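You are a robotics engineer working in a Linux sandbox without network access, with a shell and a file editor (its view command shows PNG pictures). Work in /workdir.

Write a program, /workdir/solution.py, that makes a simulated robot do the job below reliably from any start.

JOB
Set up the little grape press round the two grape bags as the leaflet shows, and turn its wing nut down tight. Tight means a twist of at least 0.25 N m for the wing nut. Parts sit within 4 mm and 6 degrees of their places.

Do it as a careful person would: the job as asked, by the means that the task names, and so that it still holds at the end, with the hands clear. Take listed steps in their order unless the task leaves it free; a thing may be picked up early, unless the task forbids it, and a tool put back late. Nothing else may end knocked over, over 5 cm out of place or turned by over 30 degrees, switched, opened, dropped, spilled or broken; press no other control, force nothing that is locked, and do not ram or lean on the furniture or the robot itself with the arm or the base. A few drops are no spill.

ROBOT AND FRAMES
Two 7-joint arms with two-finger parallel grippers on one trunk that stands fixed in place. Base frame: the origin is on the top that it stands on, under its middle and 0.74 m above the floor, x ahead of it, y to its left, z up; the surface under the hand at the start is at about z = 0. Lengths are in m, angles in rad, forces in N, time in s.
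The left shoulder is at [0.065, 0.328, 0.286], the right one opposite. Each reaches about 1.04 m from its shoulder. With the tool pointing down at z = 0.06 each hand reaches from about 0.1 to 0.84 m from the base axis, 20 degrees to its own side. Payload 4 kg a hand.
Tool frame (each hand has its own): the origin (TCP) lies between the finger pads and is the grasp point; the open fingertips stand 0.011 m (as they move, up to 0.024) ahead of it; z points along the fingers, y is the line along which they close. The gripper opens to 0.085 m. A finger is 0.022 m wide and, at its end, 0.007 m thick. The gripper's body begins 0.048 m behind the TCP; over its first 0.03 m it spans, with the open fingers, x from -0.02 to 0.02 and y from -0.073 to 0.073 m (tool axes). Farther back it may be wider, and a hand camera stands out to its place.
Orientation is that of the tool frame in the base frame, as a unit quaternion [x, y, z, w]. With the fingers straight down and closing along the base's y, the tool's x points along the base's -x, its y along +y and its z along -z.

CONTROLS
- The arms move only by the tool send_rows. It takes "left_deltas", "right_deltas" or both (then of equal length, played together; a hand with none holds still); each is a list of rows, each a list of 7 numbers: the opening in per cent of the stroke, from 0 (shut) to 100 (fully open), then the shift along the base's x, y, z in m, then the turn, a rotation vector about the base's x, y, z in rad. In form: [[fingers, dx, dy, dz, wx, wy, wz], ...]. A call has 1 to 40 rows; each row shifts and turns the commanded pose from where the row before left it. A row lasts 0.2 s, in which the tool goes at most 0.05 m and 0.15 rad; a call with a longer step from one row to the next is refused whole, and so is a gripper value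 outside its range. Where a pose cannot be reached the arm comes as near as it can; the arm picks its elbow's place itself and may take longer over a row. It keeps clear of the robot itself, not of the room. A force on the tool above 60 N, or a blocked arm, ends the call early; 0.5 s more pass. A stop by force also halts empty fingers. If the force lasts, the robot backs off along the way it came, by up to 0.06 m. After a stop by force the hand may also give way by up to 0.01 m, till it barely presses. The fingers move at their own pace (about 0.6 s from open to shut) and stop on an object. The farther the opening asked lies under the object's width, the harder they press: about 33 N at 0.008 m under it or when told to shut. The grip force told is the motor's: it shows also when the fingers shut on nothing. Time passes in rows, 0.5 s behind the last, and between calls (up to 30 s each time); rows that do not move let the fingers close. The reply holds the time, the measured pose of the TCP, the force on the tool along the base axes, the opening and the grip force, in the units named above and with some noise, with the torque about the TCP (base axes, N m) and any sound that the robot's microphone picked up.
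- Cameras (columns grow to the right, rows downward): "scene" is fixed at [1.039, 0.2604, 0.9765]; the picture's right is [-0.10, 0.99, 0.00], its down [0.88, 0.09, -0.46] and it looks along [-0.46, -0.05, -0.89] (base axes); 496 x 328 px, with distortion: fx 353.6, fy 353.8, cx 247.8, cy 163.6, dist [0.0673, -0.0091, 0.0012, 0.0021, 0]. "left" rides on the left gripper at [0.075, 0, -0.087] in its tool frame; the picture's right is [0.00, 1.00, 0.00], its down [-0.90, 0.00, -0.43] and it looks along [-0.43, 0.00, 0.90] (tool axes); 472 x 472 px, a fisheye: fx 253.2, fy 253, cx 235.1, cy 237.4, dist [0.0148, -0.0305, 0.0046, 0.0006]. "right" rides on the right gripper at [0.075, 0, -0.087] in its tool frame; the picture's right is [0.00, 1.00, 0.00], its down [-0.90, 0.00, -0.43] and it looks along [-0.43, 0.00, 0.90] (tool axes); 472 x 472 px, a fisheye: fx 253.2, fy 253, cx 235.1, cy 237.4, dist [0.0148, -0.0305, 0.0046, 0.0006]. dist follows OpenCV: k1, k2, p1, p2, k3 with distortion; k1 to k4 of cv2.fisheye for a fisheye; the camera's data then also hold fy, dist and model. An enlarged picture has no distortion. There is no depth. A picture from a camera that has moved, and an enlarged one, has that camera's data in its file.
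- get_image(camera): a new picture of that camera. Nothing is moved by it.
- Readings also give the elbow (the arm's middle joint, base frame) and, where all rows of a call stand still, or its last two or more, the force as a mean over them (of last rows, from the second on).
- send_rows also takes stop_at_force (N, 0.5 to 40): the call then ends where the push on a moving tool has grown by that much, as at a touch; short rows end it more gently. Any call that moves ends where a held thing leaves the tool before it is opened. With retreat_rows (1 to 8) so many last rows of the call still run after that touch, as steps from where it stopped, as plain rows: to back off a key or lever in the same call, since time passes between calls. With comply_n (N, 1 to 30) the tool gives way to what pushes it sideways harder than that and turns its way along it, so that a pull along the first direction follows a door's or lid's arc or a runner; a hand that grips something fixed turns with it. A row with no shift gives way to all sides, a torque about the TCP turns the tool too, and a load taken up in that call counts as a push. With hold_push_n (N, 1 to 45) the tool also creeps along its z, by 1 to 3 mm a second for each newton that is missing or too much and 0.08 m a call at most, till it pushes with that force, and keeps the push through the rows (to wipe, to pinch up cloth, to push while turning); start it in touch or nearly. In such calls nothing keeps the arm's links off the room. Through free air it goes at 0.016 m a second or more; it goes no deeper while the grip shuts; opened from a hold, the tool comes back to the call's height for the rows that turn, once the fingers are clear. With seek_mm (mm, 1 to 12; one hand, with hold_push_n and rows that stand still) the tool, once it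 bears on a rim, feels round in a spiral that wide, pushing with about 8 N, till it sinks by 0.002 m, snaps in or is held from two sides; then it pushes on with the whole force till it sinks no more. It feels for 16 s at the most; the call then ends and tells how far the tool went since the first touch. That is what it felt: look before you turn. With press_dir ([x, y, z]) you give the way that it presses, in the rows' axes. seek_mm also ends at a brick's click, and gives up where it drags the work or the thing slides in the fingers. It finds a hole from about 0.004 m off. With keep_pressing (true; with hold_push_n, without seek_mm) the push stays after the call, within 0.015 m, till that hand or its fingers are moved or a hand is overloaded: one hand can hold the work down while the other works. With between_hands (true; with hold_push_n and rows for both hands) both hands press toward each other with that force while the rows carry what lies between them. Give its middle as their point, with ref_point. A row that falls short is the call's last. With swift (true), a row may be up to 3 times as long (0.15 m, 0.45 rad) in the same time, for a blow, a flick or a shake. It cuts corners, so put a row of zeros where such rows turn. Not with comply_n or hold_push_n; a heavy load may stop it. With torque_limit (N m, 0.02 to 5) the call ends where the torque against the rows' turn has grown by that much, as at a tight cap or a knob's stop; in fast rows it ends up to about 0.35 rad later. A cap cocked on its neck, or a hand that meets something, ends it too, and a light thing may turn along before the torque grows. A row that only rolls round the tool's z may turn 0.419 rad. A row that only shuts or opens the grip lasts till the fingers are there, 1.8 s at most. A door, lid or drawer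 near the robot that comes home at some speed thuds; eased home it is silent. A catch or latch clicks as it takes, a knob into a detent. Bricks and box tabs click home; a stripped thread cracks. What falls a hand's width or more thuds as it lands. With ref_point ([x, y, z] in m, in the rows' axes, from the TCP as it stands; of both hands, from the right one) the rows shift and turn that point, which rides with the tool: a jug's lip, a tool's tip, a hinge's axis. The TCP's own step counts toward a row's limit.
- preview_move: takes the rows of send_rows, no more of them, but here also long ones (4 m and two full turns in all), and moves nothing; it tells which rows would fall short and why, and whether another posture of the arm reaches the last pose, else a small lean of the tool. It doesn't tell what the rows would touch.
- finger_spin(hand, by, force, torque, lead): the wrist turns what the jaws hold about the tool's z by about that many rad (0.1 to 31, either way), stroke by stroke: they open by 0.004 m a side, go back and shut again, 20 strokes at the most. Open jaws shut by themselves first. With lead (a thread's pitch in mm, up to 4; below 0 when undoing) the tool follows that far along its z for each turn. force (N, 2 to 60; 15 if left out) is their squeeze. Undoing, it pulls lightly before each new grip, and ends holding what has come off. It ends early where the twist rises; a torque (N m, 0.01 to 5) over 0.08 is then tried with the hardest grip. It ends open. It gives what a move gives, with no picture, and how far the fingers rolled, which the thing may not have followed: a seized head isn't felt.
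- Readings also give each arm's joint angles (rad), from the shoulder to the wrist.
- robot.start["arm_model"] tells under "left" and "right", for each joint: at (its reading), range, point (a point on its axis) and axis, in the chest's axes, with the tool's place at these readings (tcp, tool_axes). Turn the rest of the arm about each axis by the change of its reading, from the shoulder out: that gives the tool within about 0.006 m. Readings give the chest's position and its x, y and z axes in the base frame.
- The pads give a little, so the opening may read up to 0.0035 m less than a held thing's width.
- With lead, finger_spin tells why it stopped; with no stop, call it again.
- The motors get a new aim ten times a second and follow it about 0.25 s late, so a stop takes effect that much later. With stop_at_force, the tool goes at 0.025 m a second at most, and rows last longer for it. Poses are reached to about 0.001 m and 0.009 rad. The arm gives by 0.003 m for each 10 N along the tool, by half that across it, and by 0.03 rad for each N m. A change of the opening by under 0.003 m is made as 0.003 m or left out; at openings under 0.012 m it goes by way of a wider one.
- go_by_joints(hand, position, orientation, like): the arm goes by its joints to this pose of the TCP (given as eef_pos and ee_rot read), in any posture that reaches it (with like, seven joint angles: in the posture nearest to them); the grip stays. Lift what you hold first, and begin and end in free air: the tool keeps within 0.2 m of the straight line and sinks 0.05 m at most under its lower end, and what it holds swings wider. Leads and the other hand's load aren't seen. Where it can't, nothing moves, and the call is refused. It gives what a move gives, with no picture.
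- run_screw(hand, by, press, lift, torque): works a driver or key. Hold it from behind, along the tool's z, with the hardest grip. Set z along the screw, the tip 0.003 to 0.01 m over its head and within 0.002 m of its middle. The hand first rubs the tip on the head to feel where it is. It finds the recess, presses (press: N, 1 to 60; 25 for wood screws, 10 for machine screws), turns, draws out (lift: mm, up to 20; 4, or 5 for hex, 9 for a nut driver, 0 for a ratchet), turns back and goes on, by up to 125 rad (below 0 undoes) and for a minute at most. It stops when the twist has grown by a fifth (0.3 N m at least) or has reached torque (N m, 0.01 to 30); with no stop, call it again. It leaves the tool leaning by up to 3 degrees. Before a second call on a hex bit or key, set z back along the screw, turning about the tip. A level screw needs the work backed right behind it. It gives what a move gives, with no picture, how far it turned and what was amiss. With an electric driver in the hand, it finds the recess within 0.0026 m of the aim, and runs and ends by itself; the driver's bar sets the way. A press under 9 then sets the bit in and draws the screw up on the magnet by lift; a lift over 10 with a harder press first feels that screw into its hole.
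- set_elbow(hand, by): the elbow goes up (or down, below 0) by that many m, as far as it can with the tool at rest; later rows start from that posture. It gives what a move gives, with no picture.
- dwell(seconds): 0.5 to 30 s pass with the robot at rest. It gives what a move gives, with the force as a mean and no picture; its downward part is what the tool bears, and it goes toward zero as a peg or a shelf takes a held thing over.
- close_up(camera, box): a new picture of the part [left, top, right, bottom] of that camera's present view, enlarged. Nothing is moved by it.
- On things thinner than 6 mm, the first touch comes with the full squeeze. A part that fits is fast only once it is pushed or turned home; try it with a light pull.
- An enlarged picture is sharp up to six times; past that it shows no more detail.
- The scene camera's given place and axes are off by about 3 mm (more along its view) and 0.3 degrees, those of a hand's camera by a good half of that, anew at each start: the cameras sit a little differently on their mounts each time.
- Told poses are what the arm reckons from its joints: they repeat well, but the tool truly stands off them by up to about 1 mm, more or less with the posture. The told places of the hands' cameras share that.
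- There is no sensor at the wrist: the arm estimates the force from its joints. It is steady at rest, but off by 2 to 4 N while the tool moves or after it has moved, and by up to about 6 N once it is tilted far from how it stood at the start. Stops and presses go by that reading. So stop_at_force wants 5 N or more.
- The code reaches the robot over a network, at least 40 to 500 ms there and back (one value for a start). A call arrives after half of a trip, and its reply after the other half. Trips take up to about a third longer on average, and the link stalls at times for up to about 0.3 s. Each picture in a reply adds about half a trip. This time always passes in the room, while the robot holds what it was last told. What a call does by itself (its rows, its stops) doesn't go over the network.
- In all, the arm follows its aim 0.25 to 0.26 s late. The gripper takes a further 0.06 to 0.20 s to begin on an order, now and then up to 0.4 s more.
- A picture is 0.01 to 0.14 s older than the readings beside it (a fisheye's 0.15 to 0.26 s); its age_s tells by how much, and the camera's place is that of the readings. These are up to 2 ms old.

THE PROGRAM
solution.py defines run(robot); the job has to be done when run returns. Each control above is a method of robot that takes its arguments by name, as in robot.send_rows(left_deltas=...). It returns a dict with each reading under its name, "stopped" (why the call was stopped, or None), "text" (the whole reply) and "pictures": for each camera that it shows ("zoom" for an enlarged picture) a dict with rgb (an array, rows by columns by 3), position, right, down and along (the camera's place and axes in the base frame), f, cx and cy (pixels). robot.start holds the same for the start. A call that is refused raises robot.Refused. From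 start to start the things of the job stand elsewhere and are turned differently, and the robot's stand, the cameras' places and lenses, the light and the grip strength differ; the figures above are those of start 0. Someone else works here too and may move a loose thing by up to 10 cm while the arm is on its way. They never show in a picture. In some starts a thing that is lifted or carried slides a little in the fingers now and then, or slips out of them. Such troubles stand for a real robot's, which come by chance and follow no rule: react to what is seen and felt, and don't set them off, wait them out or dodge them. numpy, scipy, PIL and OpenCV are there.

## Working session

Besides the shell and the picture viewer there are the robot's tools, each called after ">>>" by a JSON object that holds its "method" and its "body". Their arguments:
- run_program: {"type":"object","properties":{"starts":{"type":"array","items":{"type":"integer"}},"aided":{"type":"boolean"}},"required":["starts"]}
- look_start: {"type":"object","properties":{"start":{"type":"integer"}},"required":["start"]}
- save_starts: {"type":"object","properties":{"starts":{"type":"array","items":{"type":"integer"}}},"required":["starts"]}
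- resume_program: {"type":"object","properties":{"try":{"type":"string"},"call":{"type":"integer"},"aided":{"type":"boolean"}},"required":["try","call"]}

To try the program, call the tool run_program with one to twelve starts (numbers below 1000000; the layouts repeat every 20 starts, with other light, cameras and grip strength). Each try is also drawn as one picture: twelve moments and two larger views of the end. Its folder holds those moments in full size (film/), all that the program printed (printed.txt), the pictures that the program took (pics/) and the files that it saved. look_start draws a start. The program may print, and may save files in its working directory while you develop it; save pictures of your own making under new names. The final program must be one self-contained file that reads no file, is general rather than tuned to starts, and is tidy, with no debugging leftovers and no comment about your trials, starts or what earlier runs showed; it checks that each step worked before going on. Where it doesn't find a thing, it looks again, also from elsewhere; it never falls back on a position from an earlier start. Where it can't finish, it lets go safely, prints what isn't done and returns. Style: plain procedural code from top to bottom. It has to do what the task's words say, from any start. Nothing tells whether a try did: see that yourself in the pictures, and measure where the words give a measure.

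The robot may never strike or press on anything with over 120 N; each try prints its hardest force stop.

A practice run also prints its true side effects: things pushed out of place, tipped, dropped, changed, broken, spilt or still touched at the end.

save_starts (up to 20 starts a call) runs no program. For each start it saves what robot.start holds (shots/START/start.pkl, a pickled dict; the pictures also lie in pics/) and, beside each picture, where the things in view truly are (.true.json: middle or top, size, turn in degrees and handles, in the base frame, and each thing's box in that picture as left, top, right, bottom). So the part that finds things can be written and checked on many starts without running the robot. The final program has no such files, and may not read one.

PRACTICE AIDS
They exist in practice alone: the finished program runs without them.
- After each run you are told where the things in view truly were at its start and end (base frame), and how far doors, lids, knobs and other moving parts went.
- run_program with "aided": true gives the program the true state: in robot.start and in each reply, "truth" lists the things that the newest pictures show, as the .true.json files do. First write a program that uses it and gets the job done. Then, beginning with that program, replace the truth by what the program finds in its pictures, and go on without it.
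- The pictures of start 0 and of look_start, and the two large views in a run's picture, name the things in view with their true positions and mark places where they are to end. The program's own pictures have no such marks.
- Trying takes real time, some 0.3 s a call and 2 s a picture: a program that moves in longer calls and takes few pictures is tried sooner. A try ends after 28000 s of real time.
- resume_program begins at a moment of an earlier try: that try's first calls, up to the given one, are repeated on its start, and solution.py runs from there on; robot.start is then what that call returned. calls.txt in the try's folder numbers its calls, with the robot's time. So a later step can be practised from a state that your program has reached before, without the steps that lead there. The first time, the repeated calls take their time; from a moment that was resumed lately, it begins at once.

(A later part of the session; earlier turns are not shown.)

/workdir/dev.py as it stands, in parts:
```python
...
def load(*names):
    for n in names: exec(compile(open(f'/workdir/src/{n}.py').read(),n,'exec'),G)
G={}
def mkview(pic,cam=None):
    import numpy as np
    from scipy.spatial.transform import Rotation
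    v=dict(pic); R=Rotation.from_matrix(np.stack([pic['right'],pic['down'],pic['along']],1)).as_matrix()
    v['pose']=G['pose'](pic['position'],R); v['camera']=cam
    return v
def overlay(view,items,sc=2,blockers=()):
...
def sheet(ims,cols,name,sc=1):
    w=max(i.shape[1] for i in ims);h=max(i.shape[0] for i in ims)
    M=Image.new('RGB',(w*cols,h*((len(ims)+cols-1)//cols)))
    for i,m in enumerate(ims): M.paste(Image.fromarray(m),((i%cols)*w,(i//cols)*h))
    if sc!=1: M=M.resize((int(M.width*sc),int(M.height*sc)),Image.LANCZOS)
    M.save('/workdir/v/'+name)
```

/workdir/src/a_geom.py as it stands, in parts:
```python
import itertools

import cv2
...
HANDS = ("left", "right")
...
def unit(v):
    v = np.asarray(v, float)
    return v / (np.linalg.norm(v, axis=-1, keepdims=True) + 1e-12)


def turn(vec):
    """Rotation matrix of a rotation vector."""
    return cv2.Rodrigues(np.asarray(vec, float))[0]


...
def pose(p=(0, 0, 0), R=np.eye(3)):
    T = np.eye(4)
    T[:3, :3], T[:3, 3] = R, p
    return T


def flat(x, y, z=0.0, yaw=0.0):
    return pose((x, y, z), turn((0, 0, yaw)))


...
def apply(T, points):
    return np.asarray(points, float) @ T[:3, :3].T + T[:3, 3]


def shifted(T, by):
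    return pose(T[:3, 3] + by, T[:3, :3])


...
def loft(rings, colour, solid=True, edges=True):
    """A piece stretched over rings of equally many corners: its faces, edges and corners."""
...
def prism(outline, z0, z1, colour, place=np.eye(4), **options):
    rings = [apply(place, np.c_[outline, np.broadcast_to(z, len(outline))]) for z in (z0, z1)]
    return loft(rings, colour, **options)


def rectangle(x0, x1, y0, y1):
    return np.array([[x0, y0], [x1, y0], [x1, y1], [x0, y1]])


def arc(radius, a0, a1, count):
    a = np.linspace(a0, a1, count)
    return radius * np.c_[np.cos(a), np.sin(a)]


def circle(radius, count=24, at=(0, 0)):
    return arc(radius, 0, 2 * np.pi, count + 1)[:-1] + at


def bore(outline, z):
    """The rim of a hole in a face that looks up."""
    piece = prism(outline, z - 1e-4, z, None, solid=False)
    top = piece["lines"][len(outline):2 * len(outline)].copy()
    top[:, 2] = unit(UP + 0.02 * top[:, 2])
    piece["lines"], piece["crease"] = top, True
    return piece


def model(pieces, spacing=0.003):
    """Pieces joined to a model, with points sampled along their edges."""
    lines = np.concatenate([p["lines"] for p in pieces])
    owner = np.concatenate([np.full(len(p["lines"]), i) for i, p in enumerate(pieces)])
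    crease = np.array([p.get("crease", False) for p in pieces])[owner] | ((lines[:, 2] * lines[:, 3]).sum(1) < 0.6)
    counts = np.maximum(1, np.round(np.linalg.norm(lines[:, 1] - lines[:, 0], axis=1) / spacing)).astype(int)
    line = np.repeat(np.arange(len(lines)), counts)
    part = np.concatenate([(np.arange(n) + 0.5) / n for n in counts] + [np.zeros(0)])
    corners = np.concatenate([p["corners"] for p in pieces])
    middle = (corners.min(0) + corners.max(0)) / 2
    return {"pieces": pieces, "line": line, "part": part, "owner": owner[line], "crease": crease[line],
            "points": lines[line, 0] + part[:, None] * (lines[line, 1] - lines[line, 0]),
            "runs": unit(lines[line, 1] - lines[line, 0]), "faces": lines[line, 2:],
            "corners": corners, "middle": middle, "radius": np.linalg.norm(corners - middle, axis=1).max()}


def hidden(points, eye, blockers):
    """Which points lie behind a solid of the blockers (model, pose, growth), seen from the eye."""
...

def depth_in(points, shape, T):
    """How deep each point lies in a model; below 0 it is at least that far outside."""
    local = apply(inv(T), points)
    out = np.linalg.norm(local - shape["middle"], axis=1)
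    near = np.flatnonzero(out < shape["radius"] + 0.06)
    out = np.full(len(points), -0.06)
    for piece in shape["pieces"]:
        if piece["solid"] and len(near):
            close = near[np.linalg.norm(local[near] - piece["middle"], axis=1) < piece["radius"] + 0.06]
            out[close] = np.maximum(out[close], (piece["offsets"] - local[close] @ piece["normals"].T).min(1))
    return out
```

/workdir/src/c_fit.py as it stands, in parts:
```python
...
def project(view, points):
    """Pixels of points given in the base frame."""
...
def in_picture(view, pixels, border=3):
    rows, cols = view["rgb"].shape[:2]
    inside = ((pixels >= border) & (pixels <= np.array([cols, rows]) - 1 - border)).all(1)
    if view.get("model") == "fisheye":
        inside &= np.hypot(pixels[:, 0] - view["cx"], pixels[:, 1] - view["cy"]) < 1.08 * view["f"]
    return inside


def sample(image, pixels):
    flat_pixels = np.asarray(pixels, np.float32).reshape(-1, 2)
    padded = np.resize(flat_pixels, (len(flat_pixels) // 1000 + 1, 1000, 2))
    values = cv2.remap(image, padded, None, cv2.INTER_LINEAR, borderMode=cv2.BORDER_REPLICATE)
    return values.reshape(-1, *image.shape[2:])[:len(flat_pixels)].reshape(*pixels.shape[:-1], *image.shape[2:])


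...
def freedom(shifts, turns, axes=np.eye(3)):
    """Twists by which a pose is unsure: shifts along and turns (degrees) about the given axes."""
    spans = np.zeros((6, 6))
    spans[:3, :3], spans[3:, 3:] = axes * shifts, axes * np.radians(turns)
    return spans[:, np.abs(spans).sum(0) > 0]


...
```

View /workdir/v/a.png

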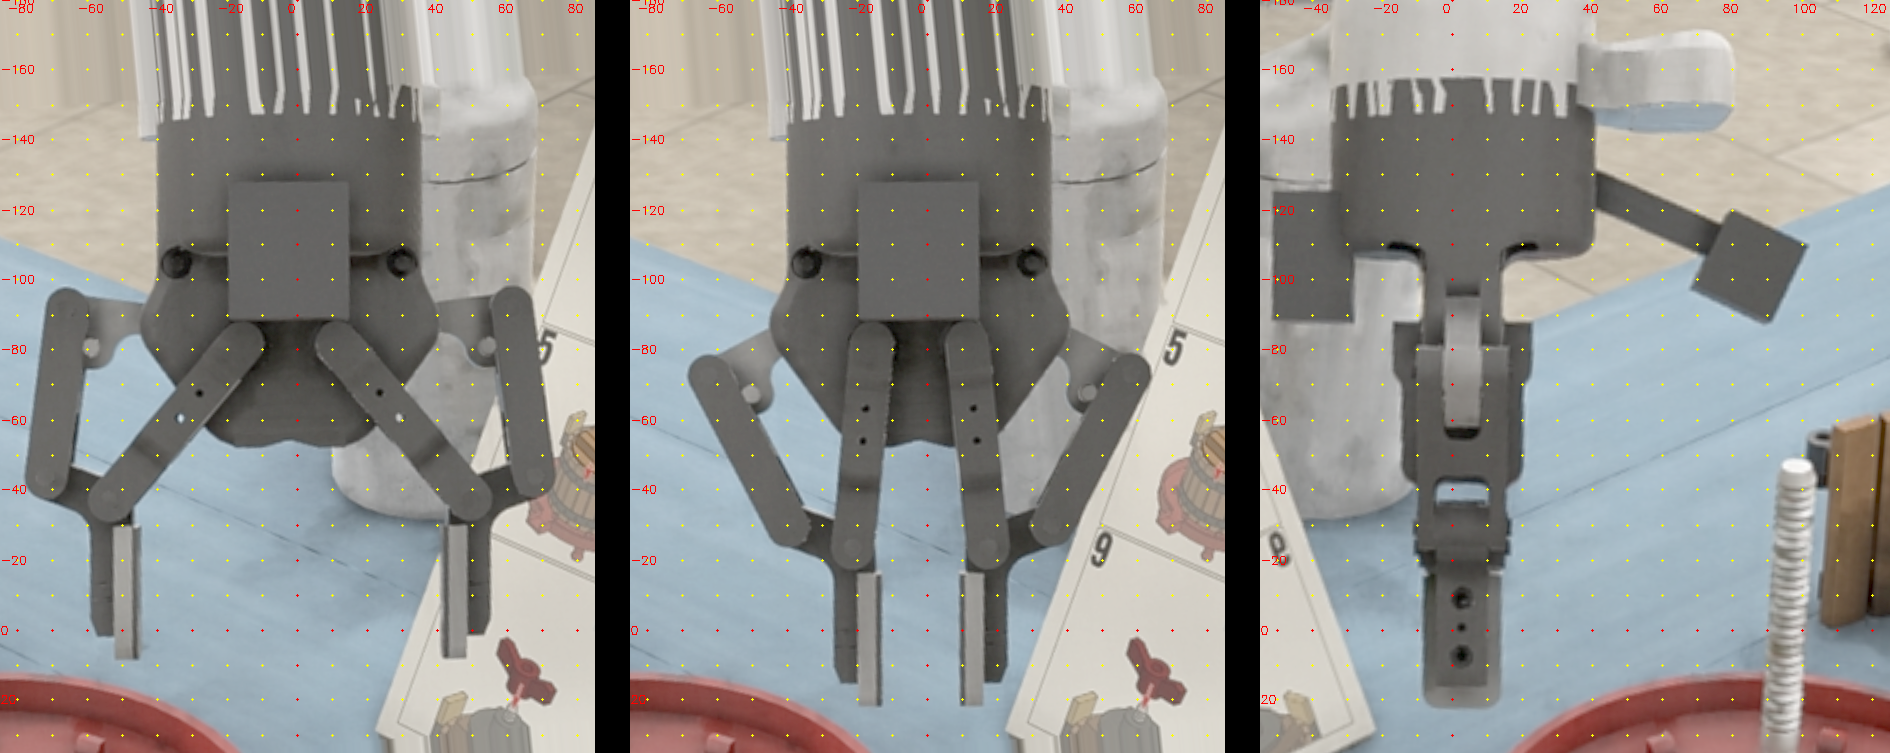

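View /workdir/v/b.png

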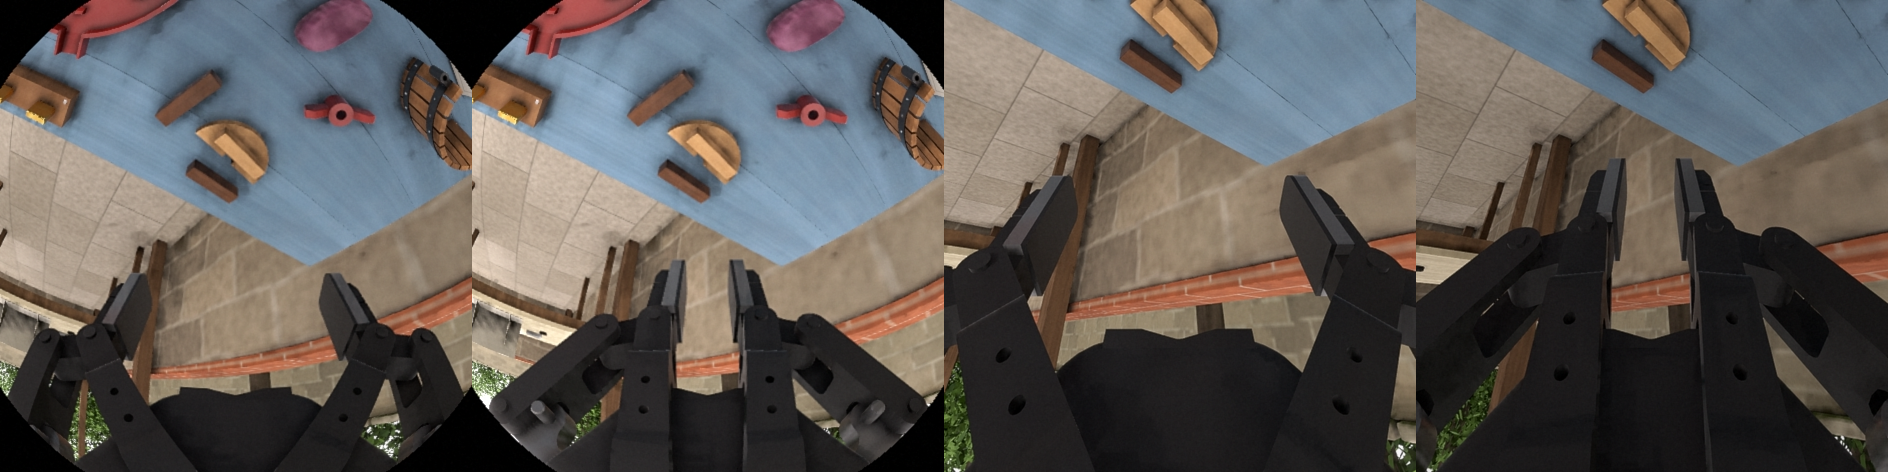

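```bash
cd /workdir; cat > t_pole.py <<'EOF'
from dev import *
load('a_geom','c_fit'); globals().update(G)
np.set_printoptions(precision=4,suppress=True,linewidth=160)
S=[pickle.load(open(f'shots/{s}/start.pkl','rb')) for s in range(20)]
for D in S[:4]:
  for h in HANDS:
    T=pose(D[h+'_eef_pos'],np.array(D['arm_model'][h]['tool_axes']).T);M=inv(T)@mkview(D['pictures'][h])['pose'];print(M[:3,3],M[:3,2],D['pictures'][h]['cx'],D['pictures'][h]['dist'])
ims=[]
for s in (1,2,6,13,16,19):
    v=mkview(S[s]['pictures']['scene']);im=v['rgb'].copy()
    P=[[0,0,z] for z in np.arange(0,1.01,.05)]+[[.045*np.cos(a),.045*np.sin(a),z] for a in np.arange(0,6.3,.4) for z in (0,.04)]
    t=[t for t in json.load(open(f'shots/{s}/pics/000_scene.true.json'))['things'] if t['name']=='leaflet']
    if t:
        T=flat(*t[0]['centre'][:2],0,np.radians(t[0]['yaw']))
        P+=list(apply(T,[[x,y,z] for x in (-.21,.21) for y,z in ((-.0965,0),(.0965,0),(.055,.265))]))
    for p in project(v,np.array(P)): cv2.circle(im,(int(round(p[0])),int(round(p[1]))),1,(0,255,0),-1)
    ims.append(im)
sheet(ims,3,'a.png',1.25)
# leaflet face on
v=mkview(S[9]['pictures']['scene']);t=[t for t in json.load(open(f'shots/9/pics/000_scene.true.json'))['things'] if t['name']=='leaflet'][0]
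v=mkview(S[1]['pictures']['scene']);t=[t for t in json.load(open(f'shots/1/pics/000_scene.true.json'))['things'] if t['name']=='leaflet'][0]
T=flat(*t['centre'][:2],0,np.radians(t['yaw']))
a=np.arange(-.25,.25,.001);b=np.arange(.33,-.02,-.001)
P=np.stack(np.broadcast_arrays(a[None],-.0965+.5*b[:,None],.866*b[:,None]),-1)
sheet([sample(v['rgb'],project(v,apply(T,P.reshape(-1,3))).reshape(len(b),len(a),2))],1,'b.png',2)
EOF
python3 t_pole.py
```

```text
[ 0.0748  0.0001 -0.0869] [-0.4315 -0.0012  0.9021] 235.1 [ 0.0148 -0.0305  0.0046  0.0006]
[ 0.0751 -0.0009 -0.0865] [-0.4314 -0.0008  0.9022] 235.1 [ 0.0148 -0.0305  0.0046  0.0006]
[ 0.0753 -0.0008 -0.087 ] [-0.4288 -0.0015  0.9034] 235.1 [ 0.0148 -0.0305  0.0046  0.0006]
[ 0.0758  0.0007 -0.0864] [-0.4287 -0.0013  0.9035] 235.1 [ 0.0148 -0.0305  0.0046  0.0006]
[ 0.0752 -0.0005 -0.087 ] [-0.4295 -0.      0.9031] 235.1 [ 0.0148 -0.0305  0.0046  0.0006]
[ 0.0751  0.0005 -0.0866] [-0.4298  0.0002  0.9029] 235.1 [ 0.0148 -0.0305  0.0046  0.0006]
[ 0.0747 -0.0004 -0.0868] [-0.4297  0.001   0.903 ] 235.1 [ 0.0148 -0.0305  0.0046  0.0006]
[ 0.0758  0.0004 -0.0865] [-0.4299  0.001   0.9029] 235.1 [ 0.0148 -0.0305  0.0046  0.0006]
```

View /workdir/v/a.png

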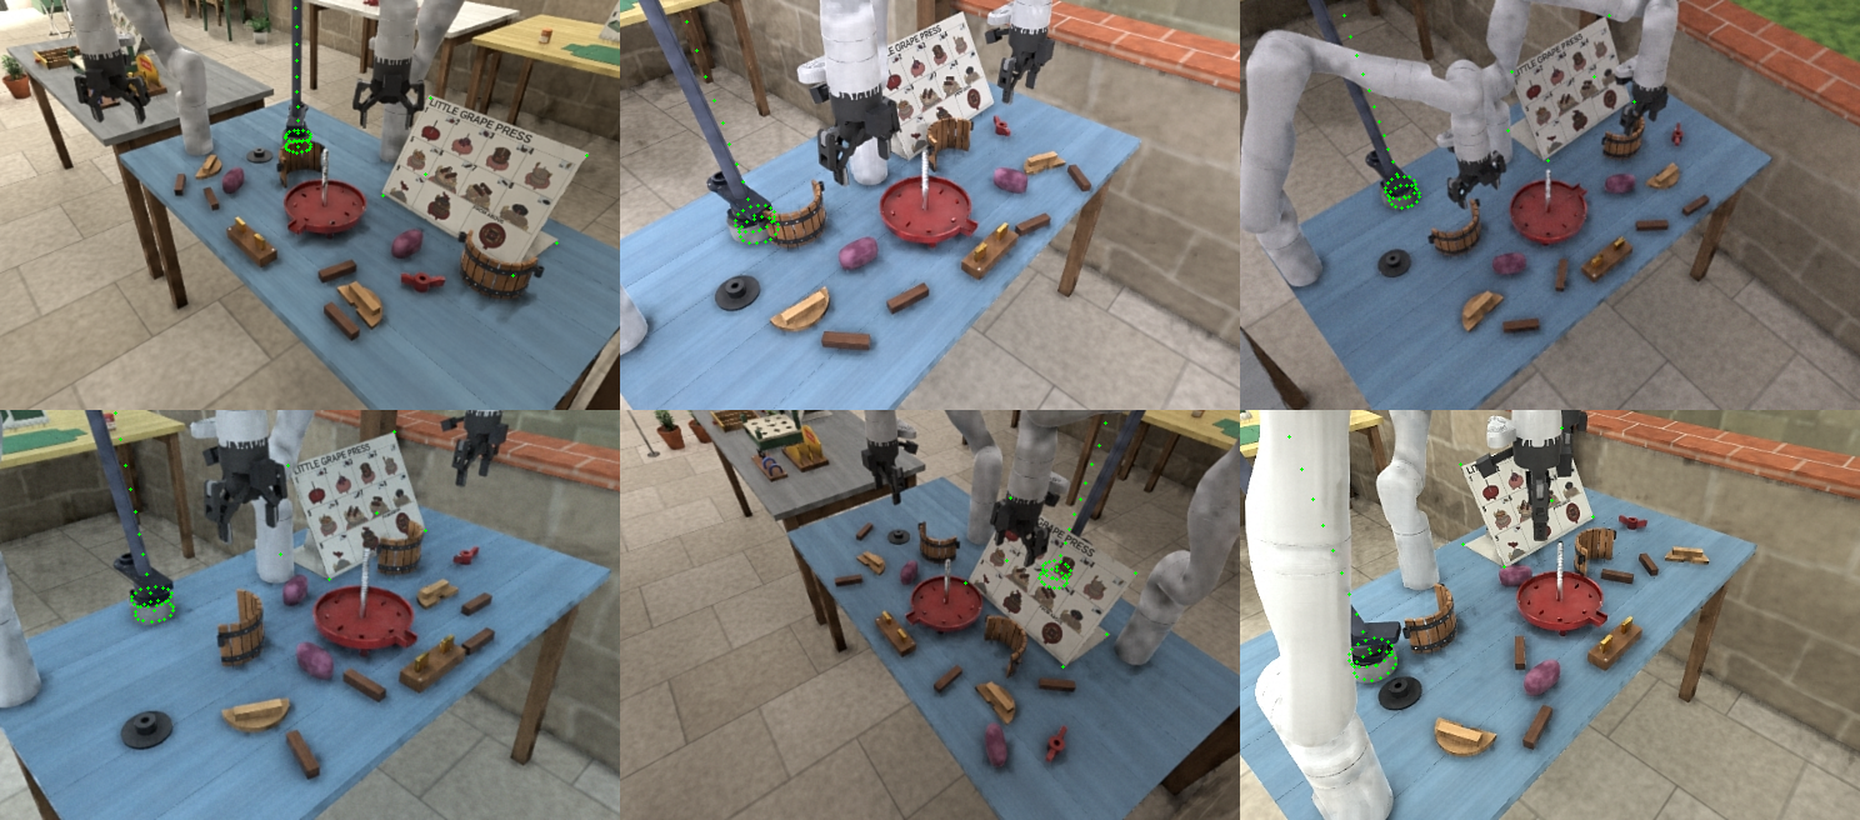

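View /workdir/v/b.png

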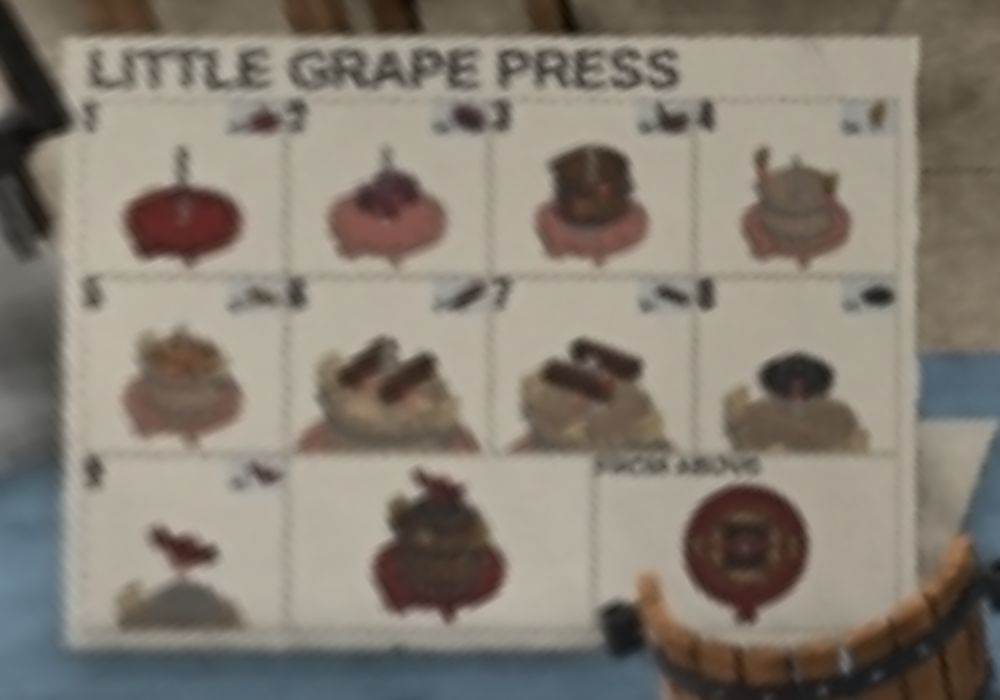

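```bash
cd /workdir
cat > src/b_shapes.py <<'EOF'

# ---------------------------------------------------------------- the parts and the gripper

FLOOR, SPINDLE_TOP = 0.037, 0.209
EYE = np.array([0.0855, 0.011, 0.086])
PIN_LENGTH = 0.027


def pan_pieces():
    south = -np.pi / 2
    outer = np.r_[[[0.0178, -0.135]], arc(0.11, south + 0.162, south + 2 * np.pi - 0.162, 48), [[-0.0178, -0.135]]]
    inner = np.r_[[[-0.014, -0.135]], arc(0.1047, south + 2 * np.pi - 0.134, south + 0.134, 48), [[0.014, -0.135]]]
    pieces = [prism(np.r_[outer, inner], np.repeat([0.042, FLOOR], 50), 0.0554, "red", solid=False),
              prism(circle(0.107), 0.03, FLOOR, "red", edges=False),
              loft([np.c_[circle(r, 16), np.full(16, z)] for r, z in
                    ((0.007, FLOOR), (0.007, SPINDLE_TOP - 0.004), (0.005, SPINDLE_TOP))], "pale")]
    for side in (1, -1):
        pieces += [prism(rectangle(0.077, 0.083, -0.0048, 0.0048), FLOOR, 0.048, "red", flat(0, 0, 0, -side * south + a))
                   for a in np.radians([-50, 0, 50])]
        pieces.append(prism(rectangle(side * 0.064, side * 0.078, -0.0022, 0.0022), FLOOR, 0.0437, "red"))
    return pieces


def half_pieces():
    pieces = [prism(rectangle(0.065, 0.0732, -0.009, 0.009), 0, 0.1, "wood", flat(0, 0, 0, a))
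              for a in np.linspace(0.1873, np.pi - 0.1873, 10)]
    hoop = np.r_[arc(0.0754, 0.045, np.pi - 0.045, 25), arc(0.072, np.pi - 0.045, 0.045, 25)]
    pieces += [prism(hoop, z, z + 0.014, "dark", solid=False) for z in (0.012, 0.0723)]
    for side in (1, -1):
        at = (side * EYE[0], EYE[1])
        pieces += [prism(circle(0.007, 16, at), 0.064, EYE[2], "dark"), bore(circle(0.0036, 16, at), EYE[2])]
    return pieces


def bag_pieces():
    oval = np.sign(circle(1)) * np.abs(circle(1)) ** 0.773
    bag = loft([np.c_[oval * (a, b), np.full(24, z)] for a, b, z in
                ((0.037, 0.0166, 0), (0.0437, 0.0199, 0.007), (0.046, 0.0208, 0.025), (0.0437, 0.0199, 0.044),
                 (0.037, 0.017, 0.05))], "purple")
    return [dict(bag, smooth=True)]


def staple_pieces():
    pins = [loft([np.c_[circle(r, 10, (0, y)), np.full(10, z)] for r, z in
                  ((0.0015, 0), (0.003, 0.004), (0.003, PIN_LENGTH))], "pale") for y in (EYE[1], -EYE[1])]
    return [prism(rectangle(-0.0047, 0.0047, -0.0165, 0.0165), PIN_LENGTH, 0.057, "yellow"), *pins]


def board_pieces():
    outline = np.r_[arc(0.063, 0.031, np.pi - 0.031, 25), rectangle(-0.009, 0.009, 0.002, 0.009)[[0, 3, 2, 1]]]
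    return [prism(outline, 0, 0.012, "wood"), prism(rectangle(-0.043, 0.043, 0.019, 0.039), 0.012, 0.03, "wood")]


def nut_pieces():
    wing = np.array([[0.015, 0.0075], [0.0457, 0.0154], [0.0478, 0.0308], [0.0364, 0.0326], [0.015, 0.0225]])
    wings = [loft([np.c_[side * wing[:, 0], np.full(5, y), wing[:, 1]] for y in (-0.0058, 0.0058)], "red")
             for side in (1, -1)]
    return [prism(circle(0.017, 32), 0, 0.028, "red"), bore(circle(0.0073), 0.028), *wings]


def leaflet_pieces():
    face = pose((0, -0.0965, 0), turn((np.pi / 3, 0, 0)))
    rungs = np.linspace(0, 0.305, 7)
    pieces = [prism(rectangle(-0.21, 0.21, a, b), -0.002, 0, "pale", face) for a, b in zip(rungs, rungs[1:])]
    drawings = [(x, y, 0.025) for x in (-0.154, -0.052, 0.05, 0.152) for y in (0.125, 0.217)]
    for x, y, r in drawings + [(-0.156, 0.022, 0.018), (-0.026, 0.047, 0.028), (0.127, 0.052, 0.03)]:
        pieces.append(prism(circle(r, 10, (x, y)), 0, 0.001, "print", face, solid=False, edges=False))
    return pieces


SHAPES = {
    "pan": model(pan_pieces()),
    "bag": model(bag_pieces(), 0.002),
    "half": model(half_pieces()),
    "staple": model(staple_pieces(), 0.001),
    "board": model(board_pieces(), 0.002),
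    "block": model([prism(rectangle(-0.045, 0.045, -0.011, 0.011), 0, 0.022, "wood")], 0.002),
    "plate": model([prism(circle(0.044, 48), 0, 0.006, "dark"), prism(circle(0.018, 32), 0.006, 0.026, "dark"),
                    bore(circle(0.0076), 0.026)], 0.002),
    "nut": model(nut_pieces(), 0.002),
    "holder": model([prism(rectangle(-0.079, 0.079, -0.025, 0.025), 0, 0.03, "wood")]),
    "leaflet": model(leaflet_pieces(), 0.01),
}


def linkage(width):
    """The angle of the finger links, and how far the finger tips stand ahead of the TCP, at an opening."""
    angle = np.arcsin((width / 2 - 0.0057) / 0.0575)
    return angle, 0.0575 * np.cos(angle) - 0.0331


def link_piece(a, b, radius, half_a, half_b):
    """A gripper link between two joints (y, z), half_a and half_b wide along the tool's x."""
    run = unit(np.subtract(b, a)) * radius
    out = np.array([run[1], -run[0]])
    outline = np.array([a - run + out / 2, a + out, b + out, b + run + out / 2,
                        b + run - out / 2, b - out, a - out, a - run - out / 2])
    halves = np.array([half_a, half_a, half_b, half_b, half_b, half_b, half_a, half_a])
    return loft([np.c_[s * halves, outline] for s in (-1, 1)], "dark")


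@functools.lru_cache(maxsize=None)
def gripper_at(millimetres):
    y = millimetres / 2000
    angle, tip = linkage(2 * y)
    knuckle = np.array([y + 0.0075, tip - 0.0445])
    heel = knuckle + (0.018, -0.0065)
    crank = np.array([0.0306, -0.0836])
    crank_end = crank + 0.0318 * np.array([np.cos(0.57 - angle), np.sin(0.57 - angle)])
    back = np.array([[y + 0.007, tip - 0.0065], [y + 0.0135, tip - 0.0065], heel + 0.004, heel + (0.004, -0.005),
                     knuckle - 0.005])
    pieces = [loft([np.c_[rectangle(-a, a, -b, b), np.full(4, z)] for a, b, z in
                    ((0.012, 0.021, -0.049), (0.026, 0.043, -0.083), (0.034, 0.038, -0.105))], "dark"),
              prism(circle(0.039, 12), -0.17, -0.105, "dark"), prism(circle(0.046, 12), -0.3, -0.17, "dark"),
              prism(rectangle(-0.054, -0.03, -0.018, 0.018), -0.124, -0.085, "dark"),
              prism(rectangle(0.04, 0.1, -0.016, 0.016), -0.13, -0.085, "dark", solid=False),
              prism(rectangle(0.03, 0.08, -0.046, 0.046), -0.17, -0.14, "dark")]
    for side in (np.array([1, 1]), np.array([-1, 1])):
        pad = rectangle(y, y + 0.007, tip - 0.0375, tip)
        pieces += [loft([np.c_[np.full(len(shape), x), shape * side] for x in (-half, half)], "dark")
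                   for shape, half in ((pad, 0.011), (back, 0.0075))]
        pieces += [link_piece(side * (0.0132, -0.0776), side * knuckle, 0.006, 0.0195, 0.0135),
                   link_piece(side * crank_end, side * heel, 0.006, 0.0135, 0.0135),
                   link_piece(side * crank, side * crank_end, 0.009, 0.006, 0.006)]
    return model(pieces, 1.0)


def gripper(width):
    return gripper_at(int(round(1000 * np.clip(width, 0, 0.085))))


def skin(shape):
    """Points all over a model's surface, closer together on its small pieces."""
    if "skin" not in shape:
        points = [shape["corners"]]
        for piece in shape["pieces"]:
            step = np.clip(piece["radius"] / 10, 0.002, 0.009)
            for a, b in piece["lines"][:, :2]:
                points.append(np.linspace(a, b, int(np.linalg.norm(b - a) / step) + 2))
            if piece["solid"]:
                low, high = piece["corners"].min(0), piece["corners"].max(0)
                grid = np.stack(np.meshgrid(*map(np.arange, low, high, [1.5 * step] * 3)), -1).reshape(-1, 3)
                depth = (piece["offsets"] - grid @ piece["normals"].T).min(1)
                points.append(grid[(depth >= 0) & (depth < 1.5 * step)])
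        shape["skin"] = np.concatenate(points)
    return shape["skin"]

EOF
python3 - <<'EOF'
s=open('src/a_geom.py').read()
s=s.replace("import itertools\n","import functools\nimport itertools\n")
s=s.replace("""    crease = np.array([p.get("crease", False) for p in pieces])[owner] | ((lines[:, 2] * lines[:, 3]).sum(1) < 0.6)
""","""    bend = np.array([-1 if p.get("smooth") else 2 if p.get("hole") else 0.6 for p in pieces])
    crease = (lines[:, 2] * lines[:, 3]).sum(1) < bend[owner]
""").replace('piece["lines"], piece["crease"] = top, True\n    return piece','return dict(piece, lines=top, hole=True)')
i=s.index("def depth_in");s=s[:i].rstrip()+"\n\n"
open('src/a_geom.py','w').write(s)
EOF
cat >> dev.py <<'EOF'
NAME={'press pan':'pan','basket half':'half','staple':'staple','grape bag':'bag','press board':'board','press block':'block','thrust plate':'plate','wing nut':'nut','leaflet':'leaflet'}
def truth_poses(things):
    import numpy as np
    out=[]
    for t in things:
        k=NAME.get(t['name'])
        if not k: continue
        m=G['SHAPES'][k]['middle'] if k!='leaflet' else np.zeros(3)
        out.append((k,G['flat'](*t['centre'][:2],t['foot_top_z'][0],np.radians(t['yaw']))@G['flat'](-m[0],-m[1]),t))
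    return out
def start_truth(s):
    seen={}
    for c in ('scene','left','right'):
        for t in json.load(open(f'/workdir/shots/{s}/pics/000_{c}.true.json'))['things']: seen[tuple(t['centre'])]=t
    return truth_poses(seen.values())
EOF
cat > t_col.py <<'EOF'
from dev import *
load('a_geom','b_shapes','c_fit'); globals().update(G)
np.set_printoptions(precision=2,suppress=True,linewidth=160)
PT={'pan':[[.04,.02,.037],[-.04,.03,.037],[0,-.05,.037],[.09,.03,.037]],'bag':[[0,0,.05],[.02,0,.05],[-.02,0,.05],[0,.02,.025],[0,-.02,.025]],'half':[[.069*np.cos(a),.069*np.sin(a),.05] for a in (.5,.8,1.1,2,2.3)],'staple':[[0,0,.05]],'board':[[0,.029,.03],[.02,.029,.025],[0,.048,.012]],'block':[[0,0,.015],[.02,0,.015],[-.02,0,.015]],'plate':[[.03,0,.006],[0,.03,.006],[-.03,0,.006],[0,-.03,.006]],'nut':[[.03,0,.02],[-.03,0,.02]],'leaflet':[[x,-.0965+.5*b,.866*b] for x,b in ((.05,.04),(-.1,.04),(.17,.29))]}
for cam in ('hand','scene'):
  A={}
  for s in range(20):
    D=pickle.load(open(f'shots/{s}/start.pkl','rb'));tr=start_truth(s)
    for c in (HANDS if cam=='hand' else ['scene']):
        v=mkview(D['pictures'][c]);im=v['rgb'].astype(np.float32)+4
        blue=(im[...,2]>1.25*im[...,0])&(im[...,1]>40);t=np.median(im[blue],0)
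        A.setdefault('tableabs',[]).append(np.r_[np.log(t[0]/t[1]),np.log(t[2]/t[1]),t[1]])
        n=np.log(im/t);F=np.stack([n[...,0]-n[...,1],n[...,2]-n[...,1],n[...,1]],-1).astype(np.float32)
        A.setdefault('table',[]).extend(F[blue][::200])
        bl=[(SHAPES[k],T,0) for k,T,_ in tr]
        if c!='scene': g=[(gripper(.085),pose(D[c+'_eef_pos'],np.array(D['arm_model'][c]['tool_axes']).T),.004)]
        else: g=[(gripper(.085),pose(D[h+'_eef_pos'],np.array(D['arm_model'][h]['tool_axes']).T),.01) for h in HANDS]
        for i,(k,T,_) in enumerate(tr):
            P=apply(T,PT[k]);px=project(v,P);ok=in_picture(v,px,10)&~hidden(P,v['pose'][:3,3],bl[:i]+bl[i+1:]+g)&(np.linalg.norm(P-v['position'],axis=1)<(.55 if c!='scene' else 2))
            if ok.any(): A.setdefault(k,[]).extend(sample(F,px[ok]))
  print(cam)
  for k,a in A.items(): print('%9s'%k,len(a),*[np.percentile(np.array(a)[:,j],[3,15,50,85,97]) for j in range(3)])
PAR,CAM,Ts,V=pickle.load(open('model_fit.pkl','rb'))
Th=flat(.5520,.0142,0,np.pi/4)
Th,sh,n=fit(V[0],SHAPES['holder'],Th,freedom((.004,.004,0),(0,0,2)));print(Th[:3,3]*1000,sh,n)
sheet([overlay(V[0][j],[(SHAPES['holder'],Th)],2)[y:y+400,x:x+400] for j,x,y in ((0,544,0),(1,0,450),(3,544,450))]+[overlay(V[8][1],[(SHAPES['holder'],Th),(SHAPES['staple'],shifted(Ts[8],0))],1)],4,'a.png')
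EOF
python3 t_col.py
```

```text
hand
 tableabs 40 [-0.3  -0.26 -0.23 -0.2  -0.17] [0.12 0.14 0.16 0.19 0.2 ] [108.85 119.55 145.5  166.3  179.15]
    table 14996 [-0.02 -0.01  0.    0.02  0.06] [-0.03 -0.01 -0.    0.01  0.02] [-0.54 -0.19  0.    0.1   0.16]
      pan 154 [0.4  0.78 0.9  0.99 1.06] [-0.18 -0.17 -0.15 -0.14 -0.13] [-0.87 -0.71 -0.6  -0.46 -0.3 ]
     half 197 [0.17 0.35 0.49 0.54 0.57] [-0.55 -0.49 -0.38 -0.21 -0.07] [-1.   -0.8  -0.56 -0.27 -0.1 ]
   staple 58 [0.29 0.36 0.43 0.5  0.59] [-1.27 -1.1  -0.83 -0.72 -0.62] [-0.69 -0.32 -0.    0.29  0.39]
      bag 237 [0.25 0.57 0.64 0.69 0.72] [0.03 0.06 0.09 0.12 0.13] [-1.1  -0.75 -0.57 -0.36 -0.25]
    block 205 [0.48 0.5  0.53 0.56 0.58] [-0.41 -0.39 -0.35 -0.33 -0.3 ] [-0.65 -0.59 -0.51 -0.43 -0.38]
    board 100 [0.37 0.4  0.45 0.47 0.49] [-0.53 -0.5  -0.48 -0.45 -0.44] [-0.33 -0.13  0.16  0.22  0.25]
    plate 44 [0.17 0.2  0.21 0.22 0.23] [-0.14 -0.13 -0.12 -0.11 -0.08] [-0.89 -0.82 -0.73 -0.63 -0.54]
      nut 27 [0.8  0.89 0.99 1.09 1.17] [-0.21 -0.18 -0.15 -0.12 -0.05] [-1.17 -0.91 -0.7  -0.54 -0.5 ]
  leaflet 33 [0.21 0.23 0.23 0.24 0.25] [-0.21 -0.21 -0.2  -0.19 -0.18] [0.15 0.2  0.28 0.37 0.41]
scene
 tableabs 20 [-0.28 -0.24 -0.21 -0.2  -0.2 ] [0.11 0.13 0.16 0.18 0.19] [104.57 110.7  123.   141.3  163.73]
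    table 4554 [-0.02 -0.01  0.    0.02  0.08] [-0.03 -0.01 -0.    0.01  0.02] [-0.53 -0.18  0.    0.09  0.16]
      pan 77 [0.63 0.84 0.92 1.02 1.12] [-0.2  -0.18 -0.16 -0.14 -0.09] [-1.11 -0.81 -0.66 -0.54 -0.47]
     half 194 [0.1  0.34 0.53 0.57 0.63] [-0.62 -0.52 -0.45 -0.23 -0.05] [-1.3  -1.01 -0.71 -0.42 -0.14]
   staple 40 [0.38 0.42 0.44 0.61 0.64] [-1.17 -0.88 -0.7  -0.62 -0.49] [-0.82 -0.61  0.05  0.2   0.28]
      bag 199 [0.35 0.58 0.64 0.69 0.72] [0.03 0.05 0.08 0.11 0.13] [-1.05 -0.78 -0.59 -0.39 -0.27]
    board 119 [0.4  0.44 0.46 0.48 0.51] [-0.54 -0.51 -0.48 -0.45 -0.4 ] [-0.4  -0.16  0.13  0.21  0.26]
    block 240 [0.43 0.48 0.52 0.56 0.59] [-0.4  -0.38 -0.34 -0.29 -0.24] [-1.32 -0.73 -0.54 -0.46 -0.38]
    plate 80 [0.12 0.18 0.2  0.22 0.24] [-0.14 -0.13 -0.12 -0.09 -0.07] [-1.12 -0.87 -0.65 -0.33 -0.21]
      nut 38 [0.22 0.79 0.97 1.09 1.16] [-0.17 -0.14 -0.11 -0.07 -0.01] [-1.39 -1.24 -0.89 -0.58 -0.49]
  leaflet 46 [0.23 0.23 0.24 0.25 0.25] [-0.22 -0.21 -0.2  -0.19 -0.19] [0.09 0.18 0.29 0.34 0.38]
[549.46  11.24   0.  ] 0.8344549125168237 743
```

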